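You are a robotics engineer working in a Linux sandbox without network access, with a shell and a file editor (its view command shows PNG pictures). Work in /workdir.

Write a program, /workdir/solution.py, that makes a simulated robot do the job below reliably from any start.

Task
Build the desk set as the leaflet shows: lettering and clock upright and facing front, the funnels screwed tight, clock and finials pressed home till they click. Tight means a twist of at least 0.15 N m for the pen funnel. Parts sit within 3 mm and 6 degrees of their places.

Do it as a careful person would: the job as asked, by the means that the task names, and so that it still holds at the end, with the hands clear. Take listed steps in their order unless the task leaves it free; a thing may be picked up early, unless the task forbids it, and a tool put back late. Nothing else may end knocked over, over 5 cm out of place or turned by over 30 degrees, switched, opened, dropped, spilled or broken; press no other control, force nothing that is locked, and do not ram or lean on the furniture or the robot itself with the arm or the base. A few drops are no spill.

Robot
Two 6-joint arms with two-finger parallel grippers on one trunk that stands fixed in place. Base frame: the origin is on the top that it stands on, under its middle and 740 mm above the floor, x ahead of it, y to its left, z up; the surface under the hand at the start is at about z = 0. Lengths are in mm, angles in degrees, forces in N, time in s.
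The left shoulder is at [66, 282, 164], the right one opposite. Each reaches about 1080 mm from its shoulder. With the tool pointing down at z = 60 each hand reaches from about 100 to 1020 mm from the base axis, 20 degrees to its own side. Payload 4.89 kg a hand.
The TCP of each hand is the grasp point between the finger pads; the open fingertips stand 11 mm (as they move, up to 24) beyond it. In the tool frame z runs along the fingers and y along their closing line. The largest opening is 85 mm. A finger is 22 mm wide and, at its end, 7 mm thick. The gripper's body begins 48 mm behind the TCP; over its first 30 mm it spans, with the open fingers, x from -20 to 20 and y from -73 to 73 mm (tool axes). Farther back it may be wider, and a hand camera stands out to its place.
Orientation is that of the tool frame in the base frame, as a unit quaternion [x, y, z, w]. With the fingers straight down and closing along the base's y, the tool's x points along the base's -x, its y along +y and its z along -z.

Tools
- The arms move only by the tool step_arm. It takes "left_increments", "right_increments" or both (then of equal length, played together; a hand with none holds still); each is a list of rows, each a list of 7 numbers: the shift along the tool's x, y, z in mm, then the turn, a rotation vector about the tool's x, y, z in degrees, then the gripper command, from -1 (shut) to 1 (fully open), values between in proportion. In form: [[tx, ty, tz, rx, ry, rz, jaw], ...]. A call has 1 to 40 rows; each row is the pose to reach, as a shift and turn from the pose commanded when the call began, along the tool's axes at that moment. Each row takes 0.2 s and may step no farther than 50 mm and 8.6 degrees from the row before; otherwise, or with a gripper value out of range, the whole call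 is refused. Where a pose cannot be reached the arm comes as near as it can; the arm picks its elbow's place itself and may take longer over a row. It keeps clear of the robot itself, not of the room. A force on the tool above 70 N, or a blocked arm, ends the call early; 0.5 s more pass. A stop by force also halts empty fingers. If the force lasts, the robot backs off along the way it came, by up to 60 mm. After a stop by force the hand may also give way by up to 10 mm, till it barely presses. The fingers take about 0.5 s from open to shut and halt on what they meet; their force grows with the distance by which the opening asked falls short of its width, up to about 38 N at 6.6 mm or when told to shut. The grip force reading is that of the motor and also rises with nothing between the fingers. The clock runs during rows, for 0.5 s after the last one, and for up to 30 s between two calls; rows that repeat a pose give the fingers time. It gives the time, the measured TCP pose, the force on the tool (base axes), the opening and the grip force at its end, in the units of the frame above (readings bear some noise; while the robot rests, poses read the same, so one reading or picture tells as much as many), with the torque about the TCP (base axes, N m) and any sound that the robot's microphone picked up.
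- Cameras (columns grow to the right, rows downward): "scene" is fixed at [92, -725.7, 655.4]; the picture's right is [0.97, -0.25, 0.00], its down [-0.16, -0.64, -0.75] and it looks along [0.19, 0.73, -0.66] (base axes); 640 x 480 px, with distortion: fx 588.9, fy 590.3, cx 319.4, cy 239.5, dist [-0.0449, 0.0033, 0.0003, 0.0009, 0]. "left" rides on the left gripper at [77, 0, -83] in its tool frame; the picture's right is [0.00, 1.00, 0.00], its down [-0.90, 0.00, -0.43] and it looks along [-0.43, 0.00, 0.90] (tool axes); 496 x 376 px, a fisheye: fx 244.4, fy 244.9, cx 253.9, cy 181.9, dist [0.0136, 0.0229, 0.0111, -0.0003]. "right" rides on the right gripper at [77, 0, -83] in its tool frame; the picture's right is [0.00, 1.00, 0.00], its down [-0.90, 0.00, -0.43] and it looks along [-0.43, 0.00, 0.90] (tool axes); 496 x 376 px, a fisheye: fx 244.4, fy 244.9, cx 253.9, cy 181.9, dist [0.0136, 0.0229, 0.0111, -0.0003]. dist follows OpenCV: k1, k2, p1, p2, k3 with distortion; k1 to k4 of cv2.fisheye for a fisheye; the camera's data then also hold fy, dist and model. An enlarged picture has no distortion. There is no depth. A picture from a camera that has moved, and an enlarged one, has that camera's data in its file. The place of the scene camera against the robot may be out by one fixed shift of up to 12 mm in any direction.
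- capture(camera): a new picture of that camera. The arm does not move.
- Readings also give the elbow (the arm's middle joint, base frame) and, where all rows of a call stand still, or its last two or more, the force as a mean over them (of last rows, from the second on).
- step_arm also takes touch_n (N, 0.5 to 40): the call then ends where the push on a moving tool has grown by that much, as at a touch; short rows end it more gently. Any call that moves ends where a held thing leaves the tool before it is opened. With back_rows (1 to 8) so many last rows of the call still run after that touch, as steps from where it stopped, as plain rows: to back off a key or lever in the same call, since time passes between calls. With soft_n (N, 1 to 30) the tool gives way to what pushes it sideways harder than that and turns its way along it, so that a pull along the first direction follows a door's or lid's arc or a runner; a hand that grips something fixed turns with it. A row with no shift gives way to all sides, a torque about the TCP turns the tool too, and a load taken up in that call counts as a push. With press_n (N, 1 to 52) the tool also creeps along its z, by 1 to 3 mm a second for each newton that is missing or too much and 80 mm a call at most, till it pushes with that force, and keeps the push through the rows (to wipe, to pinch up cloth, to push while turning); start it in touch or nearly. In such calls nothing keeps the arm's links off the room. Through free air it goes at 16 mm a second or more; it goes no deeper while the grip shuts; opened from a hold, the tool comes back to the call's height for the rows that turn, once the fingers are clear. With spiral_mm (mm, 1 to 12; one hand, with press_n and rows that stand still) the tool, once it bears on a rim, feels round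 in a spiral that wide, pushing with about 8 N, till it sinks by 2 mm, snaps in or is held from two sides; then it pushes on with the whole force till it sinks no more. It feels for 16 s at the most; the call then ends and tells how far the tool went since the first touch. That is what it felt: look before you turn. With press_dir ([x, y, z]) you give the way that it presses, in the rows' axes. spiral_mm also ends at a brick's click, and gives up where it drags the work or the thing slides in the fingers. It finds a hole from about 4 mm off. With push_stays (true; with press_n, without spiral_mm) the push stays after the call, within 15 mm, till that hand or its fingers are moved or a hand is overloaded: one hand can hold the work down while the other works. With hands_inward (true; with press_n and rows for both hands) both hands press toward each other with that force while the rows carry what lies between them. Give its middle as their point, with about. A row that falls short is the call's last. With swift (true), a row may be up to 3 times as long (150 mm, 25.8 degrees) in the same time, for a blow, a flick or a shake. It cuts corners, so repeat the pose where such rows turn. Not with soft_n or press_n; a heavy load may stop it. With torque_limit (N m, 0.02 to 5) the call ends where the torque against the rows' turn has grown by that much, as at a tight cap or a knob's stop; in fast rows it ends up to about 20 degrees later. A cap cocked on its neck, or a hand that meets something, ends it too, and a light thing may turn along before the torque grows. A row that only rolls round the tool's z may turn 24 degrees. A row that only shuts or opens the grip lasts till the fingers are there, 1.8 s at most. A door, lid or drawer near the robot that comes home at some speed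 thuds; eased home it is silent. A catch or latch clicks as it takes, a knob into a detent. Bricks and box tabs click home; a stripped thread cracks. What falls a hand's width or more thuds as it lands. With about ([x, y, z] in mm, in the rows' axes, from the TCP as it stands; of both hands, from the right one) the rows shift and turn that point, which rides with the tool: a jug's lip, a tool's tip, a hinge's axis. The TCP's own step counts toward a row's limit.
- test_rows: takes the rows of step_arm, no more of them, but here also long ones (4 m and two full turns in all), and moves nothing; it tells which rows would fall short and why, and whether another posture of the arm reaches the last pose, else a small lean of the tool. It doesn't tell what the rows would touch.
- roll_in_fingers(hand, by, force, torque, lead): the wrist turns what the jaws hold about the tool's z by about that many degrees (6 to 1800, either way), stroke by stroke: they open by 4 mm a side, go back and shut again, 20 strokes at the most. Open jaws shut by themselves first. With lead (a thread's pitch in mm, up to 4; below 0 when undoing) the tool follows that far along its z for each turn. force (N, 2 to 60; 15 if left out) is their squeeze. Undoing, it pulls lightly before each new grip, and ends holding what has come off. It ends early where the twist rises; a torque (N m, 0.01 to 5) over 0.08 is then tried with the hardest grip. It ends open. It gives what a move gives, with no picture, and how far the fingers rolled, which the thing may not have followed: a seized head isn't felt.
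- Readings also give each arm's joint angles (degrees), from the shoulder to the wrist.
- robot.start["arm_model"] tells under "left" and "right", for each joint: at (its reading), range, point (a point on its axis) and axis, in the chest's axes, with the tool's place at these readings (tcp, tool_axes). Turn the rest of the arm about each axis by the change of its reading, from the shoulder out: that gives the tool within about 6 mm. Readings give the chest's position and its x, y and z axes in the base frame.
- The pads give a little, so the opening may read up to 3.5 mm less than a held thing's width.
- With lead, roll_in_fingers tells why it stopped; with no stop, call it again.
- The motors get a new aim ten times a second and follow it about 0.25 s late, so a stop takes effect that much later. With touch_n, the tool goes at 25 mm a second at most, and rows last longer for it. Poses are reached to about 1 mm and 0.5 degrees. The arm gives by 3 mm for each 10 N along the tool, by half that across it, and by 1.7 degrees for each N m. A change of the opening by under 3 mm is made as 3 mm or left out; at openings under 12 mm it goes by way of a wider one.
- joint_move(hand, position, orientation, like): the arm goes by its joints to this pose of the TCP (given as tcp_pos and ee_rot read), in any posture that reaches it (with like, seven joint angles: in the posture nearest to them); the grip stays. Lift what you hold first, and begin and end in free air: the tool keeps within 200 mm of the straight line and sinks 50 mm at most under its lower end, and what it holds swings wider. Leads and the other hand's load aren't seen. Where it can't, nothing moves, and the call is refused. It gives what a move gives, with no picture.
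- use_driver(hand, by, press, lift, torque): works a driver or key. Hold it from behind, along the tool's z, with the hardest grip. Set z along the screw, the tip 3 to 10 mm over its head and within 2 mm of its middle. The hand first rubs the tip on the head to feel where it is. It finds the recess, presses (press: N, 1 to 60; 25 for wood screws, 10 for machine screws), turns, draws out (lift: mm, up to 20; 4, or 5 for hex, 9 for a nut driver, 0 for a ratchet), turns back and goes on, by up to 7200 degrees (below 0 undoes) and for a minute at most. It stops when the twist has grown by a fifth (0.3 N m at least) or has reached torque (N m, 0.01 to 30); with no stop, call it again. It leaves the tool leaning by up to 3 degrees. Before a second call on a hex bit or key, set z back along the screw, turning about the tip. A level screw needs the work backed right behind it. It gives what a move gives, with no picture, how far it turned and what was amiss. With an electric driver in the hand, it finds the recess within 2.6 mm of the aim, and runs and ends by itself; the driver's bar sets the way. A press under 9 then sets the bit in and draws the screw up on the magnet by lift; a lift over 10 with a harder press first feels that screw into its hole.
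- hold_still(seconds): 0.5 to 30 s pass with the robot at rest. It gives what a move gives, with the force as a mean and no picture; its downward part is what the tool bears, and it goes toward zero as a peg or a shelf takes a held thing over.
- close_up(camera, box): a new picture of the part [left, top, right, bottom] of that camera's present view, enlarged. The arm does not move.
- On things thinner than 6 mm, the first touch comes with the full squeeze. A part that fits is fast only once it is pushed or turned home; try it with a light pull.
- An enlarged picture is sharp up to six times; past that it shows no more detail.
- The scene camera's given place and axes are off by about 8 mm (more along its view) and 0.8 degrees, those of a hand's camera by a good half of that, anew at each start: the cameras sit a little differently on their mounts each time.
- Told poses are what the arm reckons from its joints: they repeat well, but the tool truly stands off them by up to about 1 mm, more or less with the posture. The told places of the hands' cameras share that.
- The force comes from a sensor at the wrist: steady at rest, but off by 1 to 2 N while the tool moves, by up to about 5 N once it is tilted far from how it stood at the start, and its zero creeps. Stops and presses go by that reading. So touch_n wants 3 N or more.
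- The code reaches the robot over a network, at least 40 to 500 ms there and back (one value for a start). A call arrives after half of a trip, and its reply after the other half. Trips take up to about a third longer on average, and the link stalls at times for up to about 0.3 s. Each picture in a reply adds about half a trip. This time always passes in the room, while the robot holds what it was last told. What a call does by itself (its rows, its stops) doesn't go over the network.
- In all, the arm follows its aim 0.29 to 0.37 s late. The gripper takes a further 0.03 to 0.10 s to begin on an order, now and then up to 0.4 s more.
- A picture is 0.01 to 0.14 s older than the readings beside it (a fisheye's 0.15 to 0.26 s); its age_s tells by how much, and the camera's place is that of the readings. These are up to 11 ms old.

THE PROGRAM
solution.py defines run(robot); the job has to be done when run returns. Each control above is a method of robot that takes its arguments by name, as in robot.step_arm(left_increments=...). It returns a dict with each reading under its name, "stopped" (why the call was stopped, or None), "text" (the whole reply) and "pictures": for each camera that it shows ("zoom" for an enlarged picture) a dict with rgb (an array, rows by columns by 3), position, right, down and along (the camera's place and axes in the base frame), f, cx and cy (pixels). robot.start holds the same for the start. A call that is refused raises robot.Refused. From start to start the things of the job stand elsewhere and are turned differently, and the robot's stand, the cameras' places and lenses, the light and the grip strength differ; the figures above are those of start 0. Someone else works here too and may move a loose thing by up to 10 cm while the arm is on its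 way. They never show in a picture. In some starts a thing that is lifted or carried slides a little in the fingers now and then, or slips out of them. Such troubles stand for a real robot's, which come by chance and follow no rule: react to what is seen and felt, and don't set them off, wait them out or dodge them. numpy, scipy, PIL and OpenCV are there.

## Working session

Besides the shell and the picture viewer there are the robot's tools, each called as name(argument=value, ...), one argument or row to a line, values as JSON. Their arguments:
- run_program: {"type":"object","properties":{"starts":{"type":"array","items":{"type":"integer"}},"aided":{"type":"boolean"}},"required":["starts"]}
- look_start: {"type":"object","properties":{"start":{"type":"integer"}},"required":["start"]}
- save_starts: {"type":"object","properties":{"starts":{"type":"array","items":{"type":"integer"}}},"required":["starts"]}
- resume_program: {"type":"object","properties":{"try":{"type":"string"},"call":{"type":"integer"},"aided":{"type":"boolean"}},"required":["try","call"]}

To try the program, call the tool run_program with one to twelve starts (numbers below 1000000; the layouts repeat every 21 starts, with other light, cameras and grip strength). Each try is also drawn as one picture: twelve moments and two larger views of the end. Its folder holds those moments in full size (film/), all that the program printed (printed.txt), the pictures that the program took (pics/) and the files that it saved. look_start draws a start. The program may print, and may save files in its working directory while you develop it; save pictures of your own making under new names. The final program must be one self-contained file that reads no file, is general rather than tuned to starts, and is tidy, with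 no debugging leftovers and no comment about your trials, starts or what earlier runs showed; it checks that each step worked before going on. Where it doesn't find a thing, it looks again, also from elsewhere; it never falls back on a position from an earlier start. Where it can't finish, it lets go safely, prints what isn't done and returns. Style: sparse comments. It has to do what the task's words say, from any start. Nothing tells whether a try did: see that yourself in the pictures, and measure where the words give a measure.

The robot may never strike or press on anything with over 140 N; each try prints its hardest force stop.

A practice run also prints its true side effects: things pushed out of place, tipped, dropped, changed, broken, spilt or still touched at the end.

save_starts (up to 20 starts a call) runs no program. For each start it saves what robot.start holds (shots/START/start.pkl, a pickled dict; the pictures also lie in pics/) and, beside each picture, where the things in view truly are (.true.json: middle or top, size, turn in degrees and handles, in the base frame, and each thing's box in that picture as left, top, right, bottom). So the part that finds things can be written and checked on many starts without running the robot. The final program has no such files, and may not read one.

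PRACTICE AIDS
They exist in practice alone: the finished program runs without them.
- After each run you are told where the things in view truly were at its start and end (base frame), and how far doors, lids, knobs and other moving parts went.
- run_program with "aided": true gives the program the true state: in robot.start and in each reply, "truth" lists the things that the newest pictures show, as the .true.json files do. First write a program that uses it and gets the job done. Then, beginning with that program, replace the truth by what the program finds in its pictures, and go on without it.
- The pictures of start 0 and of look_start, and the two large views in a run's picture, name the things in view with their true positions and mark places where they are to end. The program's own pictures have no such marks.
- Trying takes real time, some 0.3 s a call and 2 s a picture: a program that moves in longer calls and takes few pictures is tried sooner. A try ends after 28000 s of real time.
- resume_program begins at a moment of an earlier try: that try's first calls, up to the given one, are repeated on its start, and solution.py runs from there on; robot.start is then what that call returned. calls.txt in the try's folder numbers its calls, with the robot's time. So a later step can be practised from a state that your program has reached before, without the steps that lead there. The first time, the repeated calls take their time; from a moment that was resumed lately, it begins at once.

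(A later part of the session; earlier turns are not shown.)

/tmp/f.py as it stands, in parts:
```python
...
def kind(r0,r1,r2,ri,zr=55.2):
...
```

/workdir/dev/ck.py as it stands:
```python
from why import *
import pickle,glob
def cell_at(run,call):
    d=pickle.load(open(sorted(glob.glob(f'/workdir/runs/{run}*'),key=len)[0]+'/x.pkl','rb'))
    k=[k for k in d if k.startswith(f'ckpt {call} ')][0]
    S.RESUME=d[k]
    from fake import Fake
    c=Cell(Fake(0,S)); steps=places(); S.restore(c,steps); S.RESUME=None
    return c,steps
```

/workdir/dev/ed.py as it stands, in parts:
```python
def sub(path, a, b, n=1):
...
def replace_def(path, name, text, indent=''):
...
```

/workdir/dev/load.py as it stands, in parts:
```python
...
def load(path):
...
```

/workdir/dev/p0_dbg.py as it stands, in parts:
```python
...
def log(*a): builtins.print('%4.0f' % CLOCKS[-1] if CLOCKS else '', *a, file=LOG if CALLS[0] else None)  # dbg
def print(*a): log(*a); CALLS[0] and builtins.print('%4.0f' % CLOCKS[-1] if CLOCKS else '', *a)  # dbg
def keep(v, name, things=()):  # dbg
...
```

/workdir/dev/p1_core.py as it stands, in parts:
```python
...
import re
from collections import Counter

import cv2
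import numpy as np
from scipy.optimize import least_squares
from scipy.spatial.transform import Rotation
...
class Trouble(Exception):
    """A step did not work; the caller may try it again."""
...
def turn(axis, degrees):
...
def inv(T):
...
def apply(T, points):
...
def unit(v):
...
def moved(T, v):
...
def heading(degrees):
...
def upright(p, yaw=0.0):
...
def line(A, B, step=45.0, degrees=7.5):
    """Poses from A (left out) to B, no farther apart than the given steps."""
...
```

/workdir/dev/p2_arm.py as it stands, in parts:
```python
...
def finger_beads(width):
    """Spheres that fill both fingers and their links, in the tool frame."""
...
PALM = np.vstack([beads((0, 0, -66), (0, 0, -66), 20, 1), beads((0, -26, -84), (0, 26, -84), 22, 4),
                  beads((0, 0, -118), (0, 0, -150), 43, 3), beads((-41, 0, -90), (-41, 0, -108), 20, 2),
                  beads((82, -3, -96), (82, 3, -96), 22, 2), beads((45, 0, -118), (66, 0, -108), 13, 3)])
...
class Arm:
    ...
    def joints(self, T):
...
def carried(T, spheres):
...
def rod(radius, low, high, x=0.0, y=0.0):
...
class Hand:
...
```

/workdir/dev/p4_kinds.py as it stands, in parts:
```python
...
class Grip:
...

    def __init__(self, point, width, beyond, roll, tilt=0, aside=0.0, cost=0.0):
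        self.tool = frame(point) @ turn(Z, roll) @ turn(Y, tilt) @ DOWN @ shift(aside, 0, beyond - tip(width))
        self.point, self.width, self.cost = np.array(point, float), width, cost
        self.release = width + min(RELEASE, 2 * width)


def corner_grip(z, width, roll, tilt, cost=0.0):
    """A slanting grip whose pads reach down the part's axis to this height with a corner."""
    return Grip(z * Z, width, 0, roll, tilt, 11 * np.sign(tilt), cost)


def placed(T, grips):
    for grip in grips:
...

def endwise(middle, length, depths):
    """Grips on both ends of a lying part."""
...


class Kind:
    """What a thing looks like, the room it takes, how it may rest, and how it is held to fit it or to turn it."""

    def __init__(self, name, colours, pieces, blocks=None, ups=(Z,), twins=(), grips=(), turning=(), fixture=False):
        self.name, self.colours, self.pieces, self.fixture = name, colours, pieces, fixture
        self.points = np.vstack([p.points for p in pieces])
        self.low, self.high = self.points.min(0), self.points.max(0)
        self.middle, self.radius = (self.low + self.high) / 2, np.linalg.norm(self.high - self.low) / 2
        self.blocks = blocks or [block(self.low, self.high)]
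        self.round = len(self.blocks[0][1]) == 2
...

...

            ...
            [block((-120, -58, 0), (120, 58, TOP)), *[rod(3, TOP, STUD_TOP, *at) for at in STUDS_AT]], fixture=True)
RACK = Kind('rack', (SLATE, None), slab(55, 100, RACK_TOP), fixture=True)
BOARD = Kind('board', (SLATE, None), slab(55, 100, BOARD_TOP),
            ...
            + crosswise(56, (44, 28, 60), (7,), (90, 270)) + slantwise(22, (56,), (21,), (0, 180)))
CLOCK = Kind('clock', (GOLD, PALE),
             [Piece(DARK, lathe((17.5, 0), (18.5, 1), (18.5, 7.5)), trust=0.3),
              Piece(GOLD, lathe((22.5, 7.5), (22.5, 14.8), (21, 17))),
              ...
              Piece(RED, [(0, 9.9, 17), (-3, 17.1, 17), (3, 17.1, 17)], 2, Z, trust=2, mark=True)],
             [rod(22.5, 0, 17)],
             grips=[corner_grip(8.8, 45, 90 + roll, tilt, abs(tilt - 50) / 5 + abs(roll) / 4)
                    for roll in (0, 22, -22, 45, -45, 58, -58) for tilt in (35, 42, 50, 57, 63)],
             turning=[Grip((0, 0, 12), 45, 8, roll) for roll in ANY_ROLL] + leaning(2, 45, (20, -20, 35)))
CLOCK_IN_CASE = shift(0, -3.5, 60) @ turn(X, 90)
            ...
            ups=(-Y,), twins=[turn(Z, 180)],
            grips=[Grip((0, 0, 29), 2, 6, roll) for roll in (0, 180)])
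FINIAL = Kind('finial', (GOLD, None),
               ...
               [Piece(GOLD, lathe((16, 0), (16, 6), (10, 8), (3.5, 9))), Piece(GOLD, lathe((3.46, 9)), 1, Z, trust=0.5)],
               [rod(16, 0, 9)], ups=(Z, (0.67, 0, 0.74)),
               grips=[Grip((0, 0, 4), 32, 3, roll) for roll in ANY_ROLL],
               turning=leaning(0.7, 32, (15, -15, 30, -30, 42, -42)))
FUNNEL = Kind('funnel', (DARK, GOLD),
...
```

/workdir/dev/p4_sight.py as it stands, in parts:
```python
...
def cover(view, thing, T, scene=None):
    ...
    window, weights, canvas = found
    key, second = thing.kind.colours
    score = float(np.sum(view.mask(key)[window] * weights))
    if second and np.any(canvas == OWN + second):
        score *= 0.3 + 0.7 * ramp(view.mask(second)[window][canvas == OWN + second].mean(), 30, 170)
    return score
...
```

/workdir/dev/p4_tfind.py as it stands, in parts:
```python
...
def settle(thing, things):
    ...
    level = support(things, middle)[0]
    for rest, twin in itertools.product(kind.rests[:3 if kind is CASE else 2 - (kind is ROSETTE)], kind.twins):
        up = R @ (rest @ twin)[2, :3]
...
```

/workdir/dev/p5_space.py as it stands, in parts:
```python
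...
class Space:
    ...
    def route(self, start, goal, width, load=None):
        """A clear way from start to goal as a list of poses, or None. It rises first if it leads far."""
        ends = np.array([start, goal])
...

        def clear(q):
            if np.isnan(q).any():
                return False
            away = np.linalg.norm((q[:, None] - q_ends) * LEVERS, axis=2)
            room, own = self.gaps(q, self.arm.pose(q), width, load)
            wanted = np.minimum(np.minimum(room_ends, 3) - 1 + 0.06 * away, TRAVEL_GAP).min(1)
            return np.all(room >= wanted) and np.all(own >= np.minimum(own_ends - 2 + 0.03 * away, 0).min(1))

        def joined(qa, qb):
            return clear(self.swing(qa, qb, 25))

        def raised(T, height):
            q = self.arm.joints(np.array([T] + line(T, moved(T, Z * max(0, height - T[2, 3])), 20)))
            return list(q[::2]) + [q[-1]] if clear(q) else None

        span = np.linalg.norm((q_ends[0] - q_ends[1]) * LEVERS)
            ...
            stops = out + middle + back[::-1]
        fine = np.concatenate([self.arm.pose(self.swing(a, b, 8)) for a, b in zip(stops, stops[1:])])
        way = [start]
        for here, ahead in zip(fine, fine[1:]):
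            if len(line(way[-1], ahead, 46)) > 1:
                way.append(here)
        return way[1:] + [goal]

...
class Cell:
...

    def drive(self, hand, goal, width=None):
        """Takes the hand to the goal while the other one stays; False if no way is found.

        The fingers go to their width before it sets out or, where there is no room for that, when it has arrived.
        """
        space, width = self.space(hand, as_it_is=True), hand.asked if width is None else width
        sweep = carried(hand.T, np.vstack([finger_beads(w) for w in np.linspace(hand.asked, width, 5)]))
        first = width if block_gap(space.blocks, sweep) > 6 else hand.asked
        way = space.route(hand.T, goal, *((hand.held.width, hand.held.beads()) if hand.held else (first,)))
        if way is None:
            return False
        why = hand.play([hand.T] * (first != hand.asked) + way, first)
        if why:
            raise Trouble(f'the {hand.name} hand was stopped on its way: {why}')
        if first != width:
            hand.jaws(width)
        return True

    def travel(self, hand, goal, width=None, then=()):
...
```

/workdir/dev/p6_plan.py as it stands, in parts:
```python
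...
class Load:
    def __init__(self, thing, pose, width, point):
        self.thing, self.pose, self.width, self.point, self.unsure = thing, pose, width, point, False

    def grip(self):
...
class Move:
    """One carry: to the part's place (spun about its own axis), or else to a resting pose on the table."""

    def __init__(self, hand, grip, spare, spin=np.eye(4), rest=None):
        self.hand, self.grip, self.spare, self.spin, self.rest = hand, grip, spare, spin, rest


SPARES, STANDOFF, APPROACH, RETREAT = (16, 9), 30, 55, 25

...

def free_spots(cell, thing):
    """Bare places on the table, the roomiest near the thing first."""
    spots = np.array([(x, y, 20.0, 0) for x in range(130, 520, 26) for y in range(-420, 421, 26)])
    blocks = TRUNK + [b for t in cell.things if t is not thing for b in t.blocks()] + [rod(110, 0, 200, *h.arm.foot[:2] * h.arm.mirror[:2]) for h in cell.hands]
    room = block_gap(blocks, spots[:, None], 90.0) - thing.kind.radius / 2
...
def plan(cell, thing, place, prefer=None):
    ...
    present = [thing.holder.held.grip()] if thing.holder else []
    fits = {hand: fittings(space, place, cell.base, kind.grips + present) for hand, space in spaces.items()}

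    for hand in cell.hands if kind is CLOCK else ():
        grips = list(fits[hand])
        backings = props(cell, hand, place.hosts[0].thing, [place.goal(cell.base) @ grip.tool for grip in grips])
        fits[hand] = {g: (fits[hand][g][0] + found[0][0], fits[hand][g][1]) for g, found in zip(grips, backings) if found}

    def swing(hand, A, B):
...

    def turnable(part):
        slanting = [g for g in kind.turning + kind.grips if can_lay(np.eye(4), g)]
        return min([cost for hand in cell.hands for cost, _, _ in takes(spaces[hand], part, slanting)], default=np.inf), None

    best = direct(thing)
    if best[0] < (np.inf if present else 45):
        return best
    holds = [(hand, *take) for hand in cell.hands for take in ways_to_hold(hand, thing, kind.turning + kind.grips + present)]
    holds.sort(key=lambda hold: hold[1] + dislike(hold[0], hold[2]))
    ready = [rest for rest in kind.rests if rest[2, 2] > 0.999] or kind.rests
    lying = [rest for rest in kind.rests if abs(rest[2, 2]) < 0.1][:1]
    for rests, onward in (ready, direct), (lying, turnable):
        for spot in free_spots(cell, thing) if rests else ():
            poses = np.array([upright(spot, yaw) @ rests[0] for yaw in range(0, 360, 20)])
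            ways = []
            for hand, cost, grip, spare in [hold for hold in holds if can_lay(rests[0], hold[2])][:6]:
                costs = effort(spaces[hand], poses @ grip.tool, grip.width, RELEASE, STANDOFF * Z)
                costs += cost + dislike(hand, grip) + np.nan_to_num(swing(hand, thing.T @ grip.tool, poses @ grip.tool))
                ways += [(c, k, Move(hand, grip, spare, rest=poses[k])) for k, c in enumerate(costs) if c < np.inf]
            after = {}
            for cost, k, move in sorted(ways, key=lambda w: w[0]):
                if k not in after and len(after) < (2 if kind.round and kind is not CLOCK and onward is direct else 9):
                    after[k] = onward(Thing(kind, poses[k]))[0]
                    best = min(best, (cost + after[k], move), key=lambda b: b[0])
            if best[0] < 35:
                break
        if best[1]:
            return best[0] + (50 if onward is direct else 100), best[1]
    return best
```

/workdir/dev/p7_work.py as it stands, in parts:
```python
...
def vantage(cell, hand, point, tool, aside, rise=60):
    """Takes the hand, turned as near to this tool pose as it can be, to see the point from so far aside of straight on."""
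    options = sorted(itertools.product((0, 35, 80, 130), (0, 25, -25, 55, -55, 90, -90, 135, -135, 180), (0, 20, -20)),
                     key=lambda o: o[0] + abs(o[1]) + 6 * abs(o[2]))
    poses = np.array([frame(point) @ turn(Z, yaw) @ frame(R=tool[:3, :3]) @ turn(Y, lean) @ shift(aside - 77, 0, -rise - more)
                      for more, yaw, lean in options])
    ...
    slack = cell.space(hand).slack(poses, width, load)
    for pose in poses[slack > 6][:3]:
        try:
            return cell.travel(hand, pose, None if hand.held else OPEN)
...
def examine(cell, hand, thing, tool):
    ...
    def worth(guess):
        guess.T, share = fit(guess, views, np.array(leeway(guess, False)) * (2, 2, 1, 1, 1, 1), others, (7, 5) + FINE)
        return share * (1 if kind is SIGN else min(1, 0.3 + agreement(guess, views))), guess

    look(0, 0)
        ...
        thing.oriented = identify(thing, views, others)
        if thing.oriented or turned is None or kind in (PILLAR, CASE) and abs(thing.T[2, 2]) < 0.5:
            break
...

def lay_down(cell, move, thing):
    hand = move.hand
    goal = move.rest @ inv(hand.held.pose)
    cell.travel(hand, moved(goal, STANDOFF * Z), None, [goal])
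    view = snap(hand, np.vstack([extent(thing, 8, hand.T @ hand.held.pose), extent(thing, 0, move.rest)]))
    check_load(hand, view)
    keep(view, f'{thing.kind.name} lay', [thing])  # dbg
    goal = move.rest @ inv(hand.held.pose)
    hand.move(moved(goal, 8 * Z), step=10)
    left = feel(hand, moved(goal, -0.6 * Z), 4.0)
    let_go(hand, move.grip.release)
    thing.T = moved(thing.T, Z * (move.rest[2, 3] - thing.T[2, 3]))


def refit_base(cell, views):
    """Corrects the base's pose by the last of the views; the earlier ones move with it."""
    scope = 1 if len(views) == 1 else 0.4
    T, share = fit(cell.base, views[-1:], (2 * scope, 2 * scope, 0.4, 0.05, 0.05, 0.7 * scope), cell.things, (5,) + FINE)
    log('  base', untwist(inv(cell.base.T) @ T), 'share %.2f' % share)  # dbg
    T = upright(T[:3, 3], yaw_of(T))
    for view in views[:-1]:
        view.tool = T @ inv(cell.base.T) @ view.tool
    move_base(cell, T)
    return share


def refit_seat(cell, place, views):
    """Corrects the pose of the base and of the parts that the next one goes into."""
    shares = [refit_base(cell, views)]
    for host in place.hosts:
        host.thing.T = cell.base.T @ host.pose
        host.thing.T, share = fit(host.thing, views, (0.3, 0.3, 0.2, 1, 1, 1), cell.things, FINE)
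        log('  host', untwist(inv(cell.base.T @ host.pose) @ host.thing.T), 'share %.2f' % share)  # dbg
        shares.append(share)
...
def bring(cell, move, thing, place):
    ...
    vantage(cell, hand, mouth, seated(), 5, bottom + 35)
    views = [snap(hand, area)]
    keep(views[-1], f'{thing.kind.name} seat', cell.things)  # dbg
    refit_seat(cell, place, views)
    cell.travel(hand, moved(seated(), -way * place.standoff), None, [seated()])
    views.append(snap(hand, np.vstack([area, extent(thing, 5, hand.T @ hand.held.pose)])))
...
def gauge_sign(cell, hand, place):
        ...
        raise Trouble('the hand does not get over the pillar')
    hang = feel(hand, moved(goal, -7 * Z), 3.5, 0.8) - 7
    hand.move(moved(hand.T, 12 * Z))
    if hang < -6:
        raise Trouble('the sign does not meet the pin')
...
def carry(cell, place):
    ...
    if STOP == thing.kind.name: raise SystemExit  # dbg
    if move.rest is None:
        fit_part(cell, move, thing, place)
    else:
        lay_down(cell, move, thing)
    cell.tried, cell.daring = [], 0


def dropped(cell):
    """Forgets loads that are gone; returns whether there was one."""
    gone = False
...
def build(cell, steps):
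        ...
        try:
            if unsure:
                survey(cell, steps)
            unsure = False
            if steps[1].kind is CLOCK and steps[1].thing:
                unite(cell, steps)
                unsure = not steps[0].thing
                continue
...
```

View /tmp/o.png

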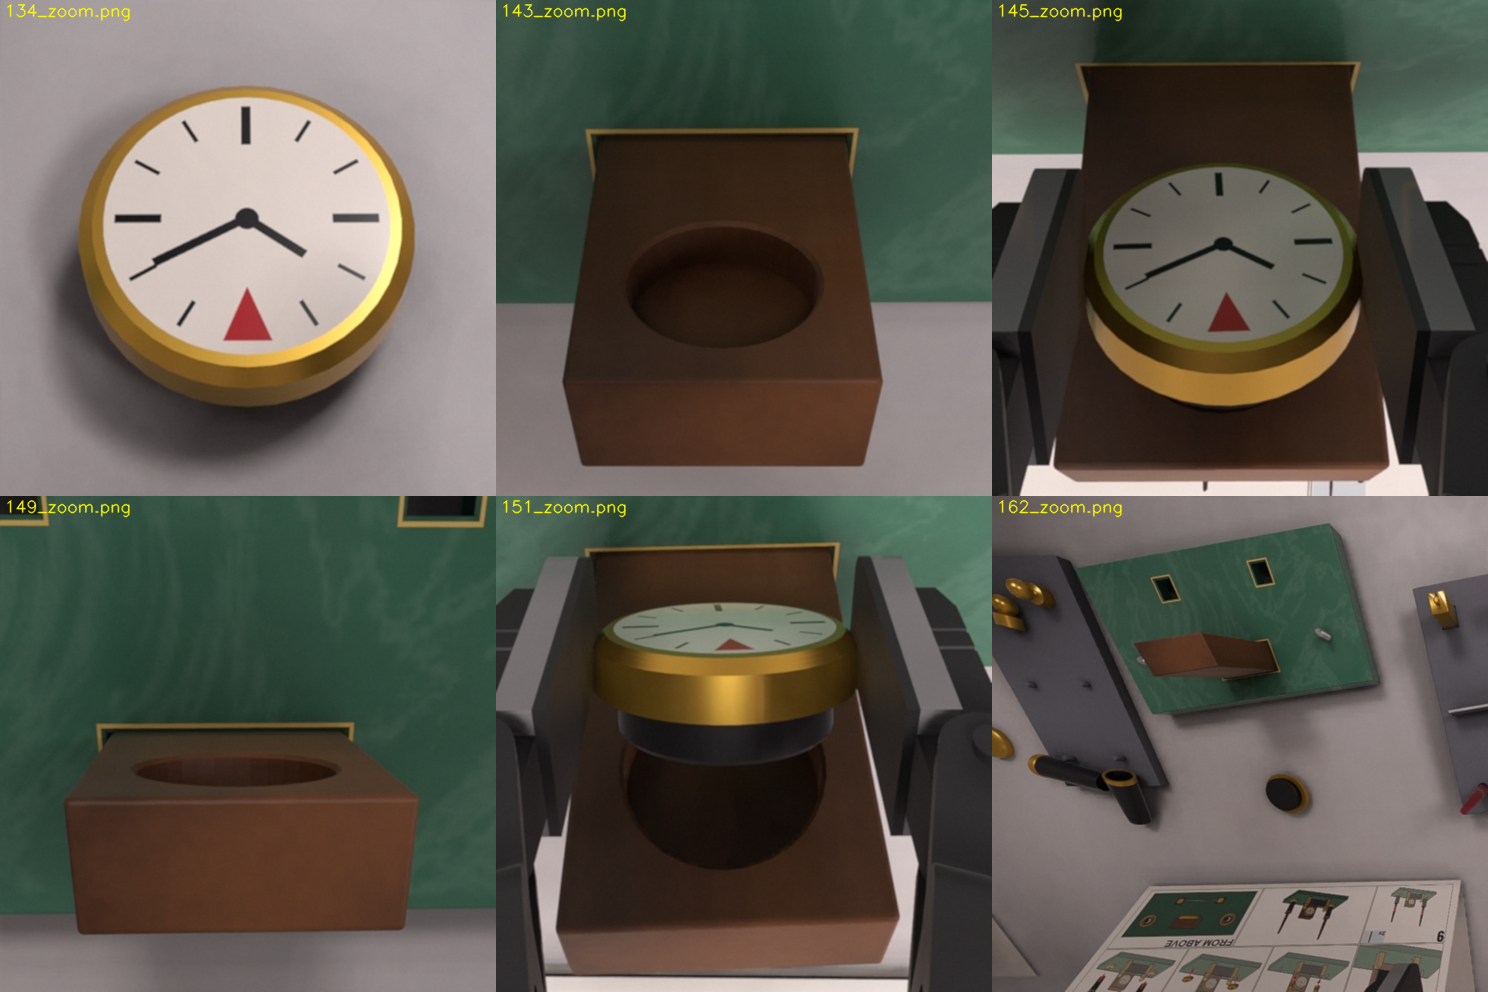

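```bash
cd /workdir && for d in runs/0{27,28,29,31,34}_*; do f=$d/log.txt; [ -f $f ] || f=$d/printed.txt; echo "$d: $(grep -h 'Trying again' $f | sed 's/Trying again: the //' | cut -c1-45 | grep -E 'slid|slip|come with|moved|not where' | tr '\n' '|')"; done
```

```text
runs/027_start0: 
runs/027_start1: clock case slipped.|
runs/028_start14: 
runs/028_start2: clock case slipped.|
runs/028_start5: 
runs/028_start8: clock case has moved.|rosette did not come with the fingers.|rosette did not come with the fingers.|
runs/029_start10: 
runs/029_start11: funnel slid in the fingers.|funnel is not where it was.|funnel did not come with the fingers.|funnel did not come with the fingers.|
runs/029_start12: 
runs/029_start4: sign slid in the fingers.|finial slid in the fingers.|seat of the finial is not where it was.|
runs/029_start5: 
runs/029_start6: clock case slipped.|
runs/029_start7: rosette did not come with the fingers.|rosette did not come with the fingers.|rosette did not come with the fingers.|rosette did not come with the fingers.|rosette did not come with the fingers.|rosette did not come with the fingers.|rosette did not come with the fingers.|rosette did not come with the fingers.|
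runs/029_start9: seat of the clock is not where it was.|seat of the clock is not where it was.|seat of the clock is not where it was.|seat of the clock is not where it was.|seat of the clock is not where it was.|seat of the clock is not where it was.|
runs/031_start12: clock is not where it was.|sign slid in the fingers.|
runs/031_start4: clock case slid in the fingers.|funnel is not where it was.|funnel did not come with the fingers.|
runs/031_start7: finial slipped.|seat of the clock is not where it was.|
runs/031_start9: seat of the clock is not where it was.|
runs/034_start13:  242 clock slid in the fingers.| 256 clock slid in the fingers.|
runs/034_start15:  360 cased clock is not where it was.|
runs/034_start16:  138 clock case slid in the fingers.|
runs/034_start17:  836 finial has moved.|
```

```bash
cd /workdir && cat > /tmp/t.py <<'EOF'
from ck import *
V,H=load('/workdir/runs/034_start13/x.pkl')
print([k for k in V if 'clock seat' in k])
for call,key in ((115,0),(121,1)):
    c,steps=cell_at('034_start13',call)
    R=c.hands[1]; pl=steps[1]; case=steps[0].thing
    v=V[[k for k in V if 'clock seat' in k][key]]
    goal=moved(pl.goal(c.base)@inv(R.held.pose),-c.base.T[:3,1]*pl.standoff)
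    sp=c.space(R)
    way=sp.route(v.tool,goal,45,R.held.beads())
    pts=np.c_[CLOCK.points,0*CLOCK.points[:,0]]
    print('rows',len(way))
    for A,B in zip([v.tool]+way,way):
        for T in line(A,B,6):
            print('  ',apply(inv(case.T)@T@R.held.pose,(0,0,0)).round(1),'clock %.1f'%block_gap(case.blocks(),carried(T@R.held.pose,pts)),'beads %.1f'%block_gap(case.blocks(),carried(T,R.held.beads())),'fingers %.1f'%block_gap(case.blocks(),carried(T,finger_beads(45))))
        print('  row')
EOF
./py /tmp/t.py
```

```text
 ['031 clock seat', '032 clock seat']
 rows 3
    [ -0.3  32.2 148.8] clock 38.8 beads 38.7 fingers 48.9
    [ -0.4  26.8 146.5] clock 36.0 beads 35.9 fingers 46.6
    [ -0.5  21.3 144.2] clock 33.7 beads 33.7 fingers 44.4
    [ -0.6  15.8 141.9] clock 31.4 beads 31.4 fingers 42.1
    [ -0.8  10.3 139.7] clock 29.2 beads 29.1 fingers 40.3
    [ -0.9   4.8 137.4] clock 26.9 beads 26.9 fingers 39.3
    [ -1.   -0.6 135.1] clock 24.6 beads 24.6 fingers 39.1
   row
    [ -0.8  -2.9 130. ] clock 19.5 beads 19.5 fingers 35.7
    [ -0.7  -5.3 124.8] clock 14.4 beads 14.3 fingers 32.6
    [ -0.6  -7.6 119.6] clock 10.0 beads 9.1 fingers 29.5
    [ -0.4  -9.9 114.4] clock 7.5 beads 4.0 fingers 26.6
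    [ -0.3 -12.2 109.3] clock 3.5 beads 1.3 fingers 23.3
    [ -0.2 -14.5 104.1] clock 3.5 beads 3.5 fingers 20.3
    [ -0.  -16.8  98.9] clock 5.8 beads 5.8 fingers 18.4
    [  0.1 -19.1  93.7] clock 8.1 beads 8.1 fingers 18.1
   row
    [  0.1 -19.1  88.1] clock 8.1 beads 8.1 fingers 17.1
    [  0.1 -19.1  82.5] clock 8.1 beads 8.1 fingers 17.1
    [  0.1 -19.1  76.8] clock 8.1 beads 8.1 fingers 17.1
    [  0.1 -19.   71.2] clock 8.0 beads 8.0 fingers 17.0
    [  0.1 -19.   65.6] clock 8.0 beads 8.0 fingers 17.0
    [  0.1 -19.   59.9] clock 8.0 beads 8.0 fingers 17.0
   row
 rows 4
    [  0.5  68.3 126.7] clock 44.0 beads 44.0 fingers 42.3
    [  0.2  62.8 126.4] clock 38.9 beads 38.9 fingers 38.9
    [ -0.1  57.3 126.2] clock 33.9 beads 33.9 fingers 35.9
    [ -0.5  51.8 125.9] clock 29.2 beads 29.1 fingers 33.6
    [ -0.8  46.3 125.6] clock 24.7 beads 24.5 fingers 32.1
    [ -1.1  40.8 125.3] clock 20.7 beads 20.4 fingers 31.4
    [ -1.5  35.3 125. ] clock 17.4 beads 17.0 fingers 31.1
    [ -1.8  29.8 124.8] clock 14.8 beads 14.7 fingers 30.9
   row
    [ -1.6  24.4 124.3] clock 13.8 beads 13.8 fingers 30.4
    [ -1.4  19.  123.8] clock 13.4 beads 13.3 fingers 29.9
    [ -1.3  13.7 123.4] clock 12.9 beads 12.9 fingers 30.0
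    [ -1.1   8.3 122.9] clock 12.4 beads 12.4 fingers 30.3
    [ -0.9   2.9 122.5] clock 12.0 beads 12.0 fingers 30.4
    [ -0.7  -2.4 122. ] clock 11.5 beads 11.5 fingers 30.5
    [ -0.5  -7.8 121.5] clock 11.9 beads 11.0 fingers 30.7
    [ -0.4 -13.2 121.1] clock 14.3 beads 11.3 fingers 31.8
   row
    [ -0.3 -14.  115.2] clock 9.6 beads 6.4 fingers 26.8
    [ -0.3 -14.8 109.3] clock 5.4 beads 3.8 fingers 22.2
    [ -0.3 -15.6 103.5] clock 4.6 beads 4.6 fingers 18.3
    [ -0.2 -16.4  97.6] clock 5.4 beads 5.4 fingers 15.8
    [ -0.2 -17.2  91.7] clock 6.2 beads 6.2 fingers 15.1
    [ -0.1 -18.   85.9] clock 7.0 beads 7.0 fingers 15.9
    [ -0.1 -18.8  80. ] clock 7.8 beads 7.8 fingers 16.7
   row
    [ -0.1 -18.8  75. ] clock 7.8 beads 7.8 fingers 16.8
    [ -0.  -18.9  70. ] clock 7.9 beads 7.9 fingers 16.8
    [  0.  -18.9  65. ] clock 7.9 beads 7.9 fingers 16.9
    [  0.1 -19.   59.9] clock 8.0 beads 8.0 fingers 16.9
   row
```

```bash
cd /workdir; cat dev/ed.py; cat > /tmp/e.py <<'EOF'
from ed import *
# ---- routes
sub('p5_space.py','''        def clear(q):
            if np.isnan(q).any():
                return False
            away = np.linalg.norm((q[:, None] - q_ends) * LEVERS, axis=2)
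            room, own = self.gaps(q, self.arm.pose(q), width, load)
            wanted = np.minimum(np.minimum(room_ends, 3) - 1 + 0.06 * away, TRAVEL_GAP).min(1)
            return np.all(room >= wanted) and np.all(own >= np.minimum(own_ends - 2 + 0.03 * away, 0).min(1))

        def joined(qa, qb):
            return clear(self.swing(qa, qb, 25))

        def raised(T, height):
            q = self.arm.joints(np.array([T] + line(T, moved(T, Z * max(0, height - T[2, 3])), 20)))
            return list(q[::2]) + [q[-1]] if clear(q) else None
''','''        def clear(q, widening):
            away = np.linalg.norm((q[:, None] - q_ends) * LEVERS, axis=2)
            some = (away.min(1) < 200) | (np.arange(len(q)) % 3 == (len(q) - 1) % 3)
            room, own = self.gaps(q[some], self.arm.pose(q[some]), width, load)
            wanted = np.minimum(np.minimum(room_ends, 3) - 1 + widening * away[some], TRAVEL_GAP).min(1)
            return np.all(room >= wanted) and np.all(own >= np.minimum(own_ends - 2 + 0.03 * away[some], 0).min(1))

        def joined(qa, qb):
            return clear(self.swing(qa, qb, 8), 0.08)

        def raised(T, height):
            q = self.arm.joints(np.array([T] + line(T, moved(T, Z * max(0, height - T[2, 3])), 7)))
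            return list(q[::4]) + [q[-1]] if np.isfinite(q).all() and clear(q, 0.03) else None
''')
sub('p5_space.py','''        fine = np.concatenate([self.arm.pose(self.swing(a, b, 8)) for a, b in zip(stops, stops[1:])])
        way = [start]
        for here, ahead in zip(fine, fine[1:]):
            if len(line(way[-1], ahead, 46)) > 1:
                way.append(here)
''','''        fine = np.concatenate([self.swing(a, b, 8) for a, b in zip(stops, stops[1:])])
        poses, way = self.arm.pose(fine), [start]
        strides = minimum_filter1d(np.clip(2.2 * self.gaps(fine, poses, width, load)[0], 12, 46), 9)
        for here, ahead, stride in zip(poses, poses[1:], strides):
            if len(line(way[-1], ahead, stride)) > 1:
                way.append(here)
''')
sub('p5_space.py','''or None. It rises first if it leads far."""''','''or None. It rises first if it leads far, and slows near things."""''')
sub('p1_core.py','from scipy.optimize','from scipy.ndimage import minimum_filter1d\nfrom scipy.optimize')
replace_def('p5_space.py','drive','''    def drive(self, hand, goal, width=None):
        """Takes the hand to the goal while the other one stays; False if no way is found.

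        It first rises, if need be, to where the fingers have room to go to their new width.
        """
        space, width = self.space(hand, as_it_is=True), hand.asked if width is None else width
        if width != hand.asked:
            sweep = np.vstack([finger_beads(w) for w in np.linspace(hand.asked, width, 5)])
            lifts = (moved(hand.T, height * Z) for height in (0, 25, 50, 90, 140))
            roomy = next((T for T in lifts if block_gap(space.blocks, carried(T, sweep)) > 8), None)
            if roomy is None or roomy[2, 3] > hand.T[2, 3] and not self.drive(hand, roomy):
                return False
        way = space.route(hand.T, goal, *((hand.held.width, hand.held.beads()) if hand.held else (width,)))
        why = way and hand.play([hand.T] * (width != hand.asked) + way, width)
        if why:
            raise Trouble(f'the {hand.name} hand was stopped on its way: {why}')
        return bool(way)
''',indent='    ')
# ---- vantage
sub('p7_work.py','''    options = sorted(itertools.product((0, 35, 80, 130), (0, 25, -25, 55, -55, 90, -90, 135, -135, 180), (0, 20, -20)),
                     key=lambda o: o[0] + abs(o[1]) + 6 * abs(o[2]))
''','''    options = np.array(list(itertools.product((0, 35, 80, 130), (0, 25, -25, 55, -55, 90, -90, 135, -135, 180), (0, 20, -20))))
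''')
sub('p7_work.py','''    for pose in poses[slack > 6][:3]:
''','''    order = np.argsort(np.abs(options) @ (1, 1, 6) + 6 * np.maximum(0, 14 - slack))
    for pose in poses[order][slack[order] > 6][:3]:
''')
# ---- examine, gauge
sub('p7_work.py','''        return share * (1 if kind is SIGN else min(1, 0.3 + agreement(guess, views))), guess
''','''        level = thing.sunk < 0 or abs(guess.T[2, 3] - thing.T[2, 3]) < 2.5
        return level * share * (1 if kind is SIGN else min(1, 0.3 + agreement(guess, views))), guess
''')
sub('p7_work.py','''    hang = feel(hand, moved(goal, -7 * Z), 3.5, 0.8) - 7
''','''    hang = feel(hand, moved(goal, -16 * Z), 3.5, 0.8) - 16
''')
sub('p7_work.py','if hang < -6:','if hang < -15:')
# ---- grips
sub('p4_kinds.py','''    def __init__(self, point, width, beyond, roll, tilt=0, aside=0.0, cost=0.0):''','''    def __init__(self, point, width, beyond, roll, tilt=0, aside=0.0, cost=0.0, release=None):''')
sub('p4_kinds.py','self.release = width + min(RELEASE, 2 * width)','self.release = release or width + min(RELEASE, 2 * width)')
sub('p4_kinds.py','''def corner_grip(z, width, roll, tilt, cost=0.0):''','''def corner_grip(z, width, roll, tilt, cost=0.0, release=None):''')
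sub('p4_kinds.py','11 * np.sign(tilt), cost)\n\n\ndef placed','11 * np.sign(tilt), cost, release)\n\n\ndef placed')
sub('p4_kinds.py','abs(tilt - 50) / 5 + abs(roll) / 4)','abs(tilt - 50) / 5 + abs(roll) / 4, release=66)')
EOF
./py /tmp/e.py; grep -n "release\|RELEASE" dev/p[4-7]*.py
```

```text
def sub(path, a, b, n=1):
    path='/workdir/dev/'+path if not path.startswith('/') else path
    s=open(path).read(); assert a in s, (path,a); open(path,'w').write(s.replace(a,b) if n==0 else s.replace(a,b,n))
import re
def replace_def(path, name, text, indent=''):
    path='/workdir/dev/'+path; s=open(path).read()
    m=re.search(r'^%sdef %s\(.*?(?=^%sdef |^%s@|^def |^class |^# ---|\Z)' % (indent,name,indent,indent), s, re.S|re.M); assert m, name
    tail=m[0][len(m[0].rstrip('\n')):]
    open(path,'w').write(s[:m.start()]+text.strip('\n')+tail+s[m.end():])
dev/p4_kinds.py:31:RELEASE = 9
dev/p4_kinds.py:37:    def __init__(self, point, width, beyond, roll, tilt=0, aside=0.0, cost=0.0, release=None):
dev/p4_kinds.py:40:        self.release = release or width + min(RELEASE, 2 * width)
dev/p4_kinds.py:43:def corner_grip(z, width, roll, tilt, cost=0.0, release=None):
dev/p4_kinds.py:45:    return Grip(z * Z, width, 0, roll, tilt, 11 * np.sign(tilt), cost, release)
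dev/p4_kinds.py:186:             grips=[corner_grip(8.8, 45, 90 + roll, tilt, abs(tilt - 50) / 5 + abs(roll) / 4, release=66)
dev/p6_plan.py:114:            alike[key] = effort(space, goal @ spins @ inv(roll) @ grip.tool, grip.width, grip.release - grip.width, out)
dev/p6_plan.py:192:            return [(0, grip, RELEASE) for grip in present if grip in grips and hand is part.holder]
dev/p6_plan.py:221:                costs = effort(spaces[hand], poses @ grip.tool, grip.width, RELEASE, STANDOFF * Z)
dev/p7_work.py:294:    let_go(hand, move.grip.release)
dev/p7_work.py:636:                let_go(hand, move.grip.release)
dev/p7_work.py:639:    let_go(hand, move.grip.release, max(RETREAT, between_fingers(kind, move.grip) * (kind is PEN) + 8))
```

```bash
cd /workdir && cat > /tmp/e.py <<'EOF'
from ed import *
sub('p4_kinds.py','''RELEASE = 9


''','')
sub('p4_kinds.py',', cost=0.0, release=None):',', cost=0.0):',0)
sub('p4_kinds.py','        self.release = release or width + min(RELEASE, 2 * width)\n','')
sub('p4_kinds.py','cost, release)','cost)')
sub('p4_kinds.py',', release=66)',')')
sub('p4_kinds.py','''    """What a thing looks like, the room it takes, how it may rest, and how it is held to fit it or to turn it."""

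    def __init__(self, name, colours, pieces, blocks=None, ups=(Z,), twins=(), grips=(), turning=(), fixture=False):
        self.name, self.colours, self.pieces, self.fixture = name, colours, pieces, fixture
''','''    """What a thing looks like, the room it takes, how it may rest, and how it is held to fit it or to turn it.

    release is how much wider the fingers open to leave it in its place.
    """

    def __init__(self, name, colours, pieces, blocks=None, ups=(Z,), twins=(), grips=(), turning=(), release=9, fixture=False):
        self.name, self.colours, self.pieces, self.release, self.fixture = name, colours, pieces, release, fixture
''')
sub('p4_kinds.py','''            grips=[Grip((0, 0, 29), 2, 6, roll) for roll in (0, 180)])''','''            grips=[Grip((0, 0, 29), 2, 6, roll) for roll in (0, 180)], release=4)''')
sub('p4_kinds.py','''def endwise(''','''def face_down(height, width):
    """Grips on a disc that lies on its face: slanting ones turn it over, straight ones carry it as it lies."""
    return upended(height, leaning(0.9, width, (60, 53, -42)) + [Grip((0, 0, 5), width, 4, roll) for roll in range(0, 360, 30)])


def endwise(''')
sub('p4_kinds.py','''CLOCK = Kind('clock', (GOLD, PALE),
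             [Piece(DARK,''','''CLOCK = Kind('clock', (GOLD, PALE, DARK),
             [Piece(DARK,''')
sub('p4_kinds.py','''             [rod(22.5, 0, 17)],
''','''             [rod(22.5, 0, 17)], ups=(Z, -Z), release=21,
''')
sub('p4_kinds.py','''leaning(2, 45, (20, -20, 35)))''','''leaning(2, 45, (20, -20, 35)) + face_down(17, 45))''')
sub('p4_kinds.py','''ups=(Z, (0.67, 0, 0.74)),''','''ups=(Z, -Z, (0.67, 0, 0.74)),''')
sub('p4_kinds.py','''(15, -15, 30, -30, 42, -42)))''','''(15, -15, 30, -30, 42, -42)) + face_down(9, 32))''')
s=open('/workdir/dev/p4_kinds.py').read()
import re
s=re.sub(r"\((GOLD|GREEN|SLATE|WOOD|DARK|RED), None\)",r"[\1]",s)
s=re.sub(r"(Kind\('[a-z ]+', )\(([A-Z, ]+)\)",r"\1[\2]",s)
open('/workdir/dev/p4_kinds.py','w').write(s)
sub('p4_sight.py','''    key, second = thing.kind.colours
    score = float(np.sum(view.mask(key)[window] * weights))
    if second and np.any(canvas == OWN + second):
''','''    key, *others = thing.kind.colours
    score = float(np.sum(view.mask(key)[window] * weights))
    second = max(others, key=lambda colour: np.sum(canvas == OWN + colour), default=None)
    if second and np.any(canvas == OWN + second):
''')
sub('p4_tfind.py','kind.rests[:3 if kind is CASE else 2 - (kind is ROSETTE)]','kind.rests[:3 if kind is CASE else 2]')
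sub('p7_work.py','''        if thing.oriented or turned is None or kind in (PILLAR, CASE) and abs(thing.T[2, 2]) < 0.5:''',
'''        if thing.oriented or turned is None or kind in (PILLAR, CASE, CLOCK) and thing.T[2, 2] < 0.5:''')
# ---- plan
sub('p6_plan.py','grip.width, grip.release - grip.width, out)','grip.width, place.kind.release, out)')
sub('p6_plan.py','''    """One carry: to the part's place (spun about its own axis), or else to a resting pose on the table."""

    def __init__(self, hand, grip, spare, spin=np.eye(4), rest=None):
        self.hand, self.grip, self.spare, self.spin, self.rest = hand, grip, spare, spin, rest
''','''    """One carry: to the part's place (spun about its own axis), or else to a resting pose, let go with a lean from that."""

    def __init__(self, hand, grip, spare, spin=np.eye(4), rest=None, lean=None):
        self.hand, self.grip, self.spare, self.spin, self.rest, self.lean = hand, grip, spare, spin, rest, lean
''')
sub('p6_plan.py','SPARES, STANDOFF, APPROACH, RETREAT = (16, 9), 30, 55, 25','SPARES, RELEASE, STANDOFF, APPROACH, RETREAT = (16, 9), 9, 30, 55, 25\nTOPPLES = [(30, 2), (50, 2), (62, 3), (68, 4), (70, 8)]')
sub('p6_plan.py','''        self.thing, self.pose, self.width, self.point, self.unsure = thing, pose, width, point, False
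''','''        self.thing, self.pose, self.width, self.point = thing, pose, width, point
        self.unsure, self.attempts = False, 0
''')
replace_def('p6_plan.py','can_lay','''def laying(kind, rest, grip):
    """The lean from a resting pose with which this grip can leave the part, or None. A disc may topple onto its back."""
    leans = [np.eye(4)]
    if kind in (CLOCK, ROSETTE) and rest[2, 2] > 0.999:
        side = unit(grip.tool[:3, 2] * [-1, -1, 0])
        for angle, drop in TOPPLES:
            cos, sin, _ = heading(angle)
            leans.append(moved(kind.resting(cos * Z + sin * side), drop * Z - kind.high[0] * (1 - cos) * side))
    for lean in leans:
        tool = rest @ lean @ grip.tool
        palm, fingers = (block_gap([TABLE], carried(tool, spheres)) for spheres in (PALM, finger_beads(grip.width)))
        if tool[2, 2] < -0.3 and palm > 6.5 and fingers > 0.45:
            return lean
    return None
''')
sub('p6_plan.py','''def free_spots(''','''def pressings(cell, hand, place, grips):
    """As fittings, for the clock: only the grips that leave the other hand room behind the case."""
    fits = fittings(cell.space(hand, cell.loose(CLOCK)), place, cell.base, grips)
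    backings = props(cell, hand, place.hosts[0].thing, [place.goal(cell.base) @ grip.tool for grip in fits])
    return {grip: (costs + found[0][0], spins) for (grip, (costs, spins)), found in zip(fits.items(), backings) if found}


def roomy(cell, T, limit):
    """Whether, with the base at this pose, the two hands could press the clock in with no more than so much strain."""
    trial, (case, clock, *_) = copy(cell), places()
    trial.base, case.thing = Thing(BASE, T), Thing(CASE, T @ case.pose)
    trial.things = [trial.base, case.thing] + [t for t in cell.things if t.kind not in (BASE, CASE)]
    return any(costs.min() + grip.cost < limit for hand in cell.hands
               for grip, (costs, _) in pressings(trial, hand, clock, CLOCK.grips).items())


def drags(cell):
    """Small clear moves of the base to where there is room for the clock, as (hand, tool poses in the case's socket)."""
    base = cell.base
    blocks = TRUNK + feet(cell) + [b for t in cell.things if base not in (t, t.seat) for b in t.blocks()]
    shifts = [0 * X] + [40 * heading(a) for a in range(0, 360, 45)]
    options = sorted(itertools.product((0, 13, -13, 25, -25, 50, -50), shifts), key=lambda o: abs(o[0]) ** 1.2 + np.linalg.norm(o[1]))
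    for angle, way in options[1:]:
        path = np.array([base.T] + line(base.T, moved(base.T, way) @ turn(Z, angle + 3 * np.sign(angle)), 4, 2))
        beads = carried(path, BASE.beads)
        gaps, rear = block_gap(blocks, beads), beads[..., 0].min(1)
        if gaps.min() < min(gaps[0] - 1, 10) or rear.min() < min(rear[0], PLAN[0, 0, 0] + 20):
            continue
        holds = [(hand, path @ grip.tool) for hand in cell.hands for grip in SOCKET_GRIPS]
        costs = [effort(cell.space(hand, [base]), tools, SOCKET_WIDTH, 0, 40 * Z).max() for hand, tools in holds]
        if min(costs) < np.inf and roomy(cell, moved(base.T, way) @ turn(Z, angle), 25):
            yield holds[int(np.argmin(costs))]


def feet(cell, radius=80):
    return [rod(radius, 0, 200, *(hand.arm.foot * hand.arm.mirror)[:2]) for hand in cell.hands]


def free_spots(''')
sub('p6_plan.py',''' + [rod(110, 0, 200, *h.arm.foot[:2] * h.arm.mirror[:2]) for h in cell.hands]''',''' + feet(cell, 110)''')
sub('p1_core.py','from collections import Counter\n','from collections import Counter\nfrom copy import copy\n')
sub('p4_kinds.py','''RACK = Kind(''','''SOCKET_WIDTH = 41
SOCKET_GRIPS = [Grip((*CASE_AT, TOP), SOCKET_WIDTH, 7, roll) for roll in (90, 270)]
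RACK = Kind(''')
sub('p6_plan.py','''    fits = {hand: fittings(space, place, cell.base, kind.grips + present) for hand, space in spaces.items()}

    for hand in cell.hands if kind is CLOCK else ():
        grips = list(fits[hand])
        backings = props(cell, hand, place.hosts[0].thing, [place.goal(cell.base) @ grip.tool for grip in grips])
        fits[hand] = {g: (fits[hand][g][0] + found[0][0], fits[hand][g][1]) for g, found in zip(grips, backings) if found}
''','''    grips = kind.grips + (present if present and (thing.holder.held.attempts < 2 or kind is SIGN) else [])
    fits = {hand: pressings(cell, hand, place, grips) if kind is CLOCK else fittings(space, place, cell.base, grips)
            for hand, space in spaces.items()}
''')
sub('p6_plan.py','''        slanting = [g for g in kind.turning + kind.grips if can_lay(np.eye(4), g)]
        return min([cost for hand in cell.hands for cost, _, _ in takes(spaces[hand], part, slanting)], default=np.inf), None
''','''        slanting = [grip for grip in kind.turning + kind.grips if lean(ready[0], grip) is not None]
        return min([cost for hand in cell.hands for cost, _, _ in takes(spaces[hand], part, slanting)], default=np.inf), None

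    def lean(rest, grip):
        if (id(rest), grip) not in leans:
            leans[id(rest), grip] = laying(kind, rest, grip)
        return leans[id(rest), grip]
''')
s=open('/workdir/dev/p6_plan.py').read()
i=s.index("    def turnable(part):")
s=s[:i]+'''    def turnable(part):
        return min([cost for hand in cell.hands for cost, _, _ in takes(spaces[hand], part, righting)], default=np.inf), None

    best = direct(thing)
    if best[0] < (np.inf if present else 45):
        return best
    holds = [(hand, *take) for hand in cell.hands for take in ways_to_hold(hand, thing, kind.turning + kind.grips + present)]
    ready = next((rest for rest in kind.rests if rest[2, 2] > 0.999), kind.rests[0])
    for rest, onward in [(ready, direct)] + [(rest, turnable) for rest in kind.rests if rest[2, 2] < 0.1][:1]:
        if onward is turnable:
            righting = [grip for grip in kind.turning + kind.grips if laying(kind, np.eye(4), grip) is not None]
        lays = [(cost + dislike(hand, grip) + 30 * (1 - lean[2, 2]), hand, grip, spare, lean)
                for hand, cost, grip, spare in holds if (lean := laying(kind, rest, grip)) is not None]
        for spot in free_spots(cell, thing):
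            poses, ways = np.array([upright(spot, yaw) @ rest for yaw in range(0, 360, 20)]), []
            for cost, hand, grip, spare, lean in sorted(lays, key=lambda lay: lay[0])[:6]:
                tools = poses @ lean @ grip.tool
                costs = effort(spaces[hand], tools, grip.width, RELEASE, STANDOFF * Z)
                costs += cost + np.nan_to_num(swing(hand, thing.T @ grip.tool, tools))
                ways += [(c, k, Move(hand, grip, spare, rest=poses[k], lean=lean)) for k, c in enumerate(costs) if c < np.inf]
            after = {}
            for cost, k, move in sorted(ways, key=lambda w: w[0]):
                if k not in after and len(after) < (2 if kind.round and kind is not CLOCK and onward is direct else 9):
                    after[k] = onward(Thing(kind, poses[k]))[0]
                    best = min(best, (cost + after[k], move), key=lambda b: b[0])
            if best[0] < 35:
                break
        if best[1]:
            return best[0] + (50 if onward is direct else 100), best[1]
    return best
'''
open('/workdir/dev/p6_plan.py','w').write(s)
# ---- work
replace_def('p7_work.py','lay_down','''def lay_down(cell, move, thing):
    hand, pose = move.hand, move.rest @ move.lean
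    goal = pose @ inv(hand.held.pose)
    cell.travel(hand, moved(goal, STANDOFF * Z), None, [goal])
    view = snap(hand, np.vstack([extent(thing, 8, hand.T @ hand.held.pose), extent(thing, 0, pose)]))
    check_load(hand, view)
    keep(view, f'{thing.kind.name} lay', [thing])  # dbg
    goal = pose @ inv(hand.held.pose)
    hand.move(moved(goal, 8 * Z), step=10)
    feel(hand, moved(goal, -0.6 * Z), 4.0)
    let_go(hand, move.grip.width + RELEASE)
    thing.T = thing.T @ inv(move.lean)
    thing.T = moved(thing.T, Z * (move.rest[2, 3] - thing.T[2, 3]))


def make_room(cell):
    """Where the arms would be in each other's way at the clock, drags the base a little; returns whether it did."""
    busy = any(hand.held for hand in cell.hands) or any(t.seat is cell.base and t.sunk > 0 for t in cell.things)
    hand, tools = (None, None) if busy or roomy(cell, cell.base.T, 40) else next(drags(cell), (None, None))
    if hand is None:
        return False
    cell.travel(hand, moved(tools[0], 40 * Z), SOCKET_WIDTH, tools[[0, -1]])
    known = cell.base.T
    refit_base(cell, [snap(hand, extent(cell.base, 0))])
    tools = cell.base.T @ inv(known) @ tools
    hand.move(moved(tools[0], 10 * Z), step=10)
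    if feel(hand, tools[0]) < 2:
        why = hand.play([*tools[1:], tools[-2]], touch_n=30)
        log('  dragged', why, hand.read('force'), hand.read('wrist_torque'))  # dbg
    cell.base.T = hand.T @ inv(tools[0]) @ cell.base.T
    hand.move(moved(hand.T, 40 * Z), step=8)
    return True
''')
sub('p7_work.py','let_go(hand, move.grip.release)\n                raise','let_go(hand, move.grip.width + kind.release)\n                raise')
sub('p7_work.py','let_go(hand, move.grip.release, max','let_go(hand, move.grip.width + kind.release, max')
sub('p7_work.py','''            if unsure:
                survey(cell, steps)
            unsure = False
''','''            if unsure:
                survey(cell, steps)
                if make_room(cell):
                    continue
            unsure = False
''')
sub('p7_work.py','''    if move.rest is None:
        fit_part(cell, move, thing, place)
    else:
        lay_down(cell, move, thing)
    cell.tried, cell.daring = [], 0
''','''    if move.rest is None:
        move.hand.held.attempts += 1
        fit_part(cell, move, thing, place)
        cell.tried.clear()
    else:
        lay_down(cell, move, thing)
        del cell.tried[len(cell.tried) - (hand is None):]
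    cell.daring = 0
''')
sub('p7_work.py','''    views = [snap(hand, area)]
''','''    views = [snap(hand, area)]
    if thing.kind is CLOCK:
        check_load(hand, snap(hand, extent(thing, 8, hand.T @ hand.held.pose)))
''')
EOF
./py /tmp/e.py; dev/build.sh; grep -n "can_lay\|\.release\|colours" dev/*.py | cut -c1-170
```

```text
dev/p4_kinds.py:91:    def __init__(self, name, colours, pieces, blocks=None, ups=(Z,), twins=(), grips=(), turning=(), release=9, fixture=False):
dev/p4_kinds.py:92:        self.name, self.colours, self.pieces, self.release, self.fixture = name, colours, pieces, release, fixture
dev/p4_sight.py:28:    """The colours of other things behind this one, and where something stands before it."""
dev/p4_sight.py:44:    canvas, colours = scene[0].copy(), np.arange(256)
dev/p4_sight.py:47:        colours[OWN + k] = piece.colour
dev/p4_sight.py:65:        border = colours[outer] != piece.colour
dev/p4_sight.py:138:    """Weights that pick out the thing's main colour at this pose: their corner, the weights, and the colours drawn."""
dev/p4_sight.py:150:    key = thing.kind.colours[0]
dev/p4_sight.py:163:    """How well the thing's colours at this pose fill their places in the view and end there; None if it is out of sight."""
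dev/p4_sight.py:168:    key, *others = thing.kind.colours
dev/p4_tfind.py:166:    likes = {view: view.mask(kind.colours[0]) * (scenes[view][1] == 0) for view in views}
dev/p6_plan.py:116:            alike[key] = effort(space, goal @ spins @ inv(roll) @ grip.tool, grip.width, place.kind.release, out)
dev/p7_work.py:658:                let_go(hand, move.grip.width + kind.release)
dev/p7_work.py:661:    let_go(hand, move.grip.width + kind.release, max(RETREAT, between_fingers(kind, move.grip) * (kind is PEN) + 8))
```

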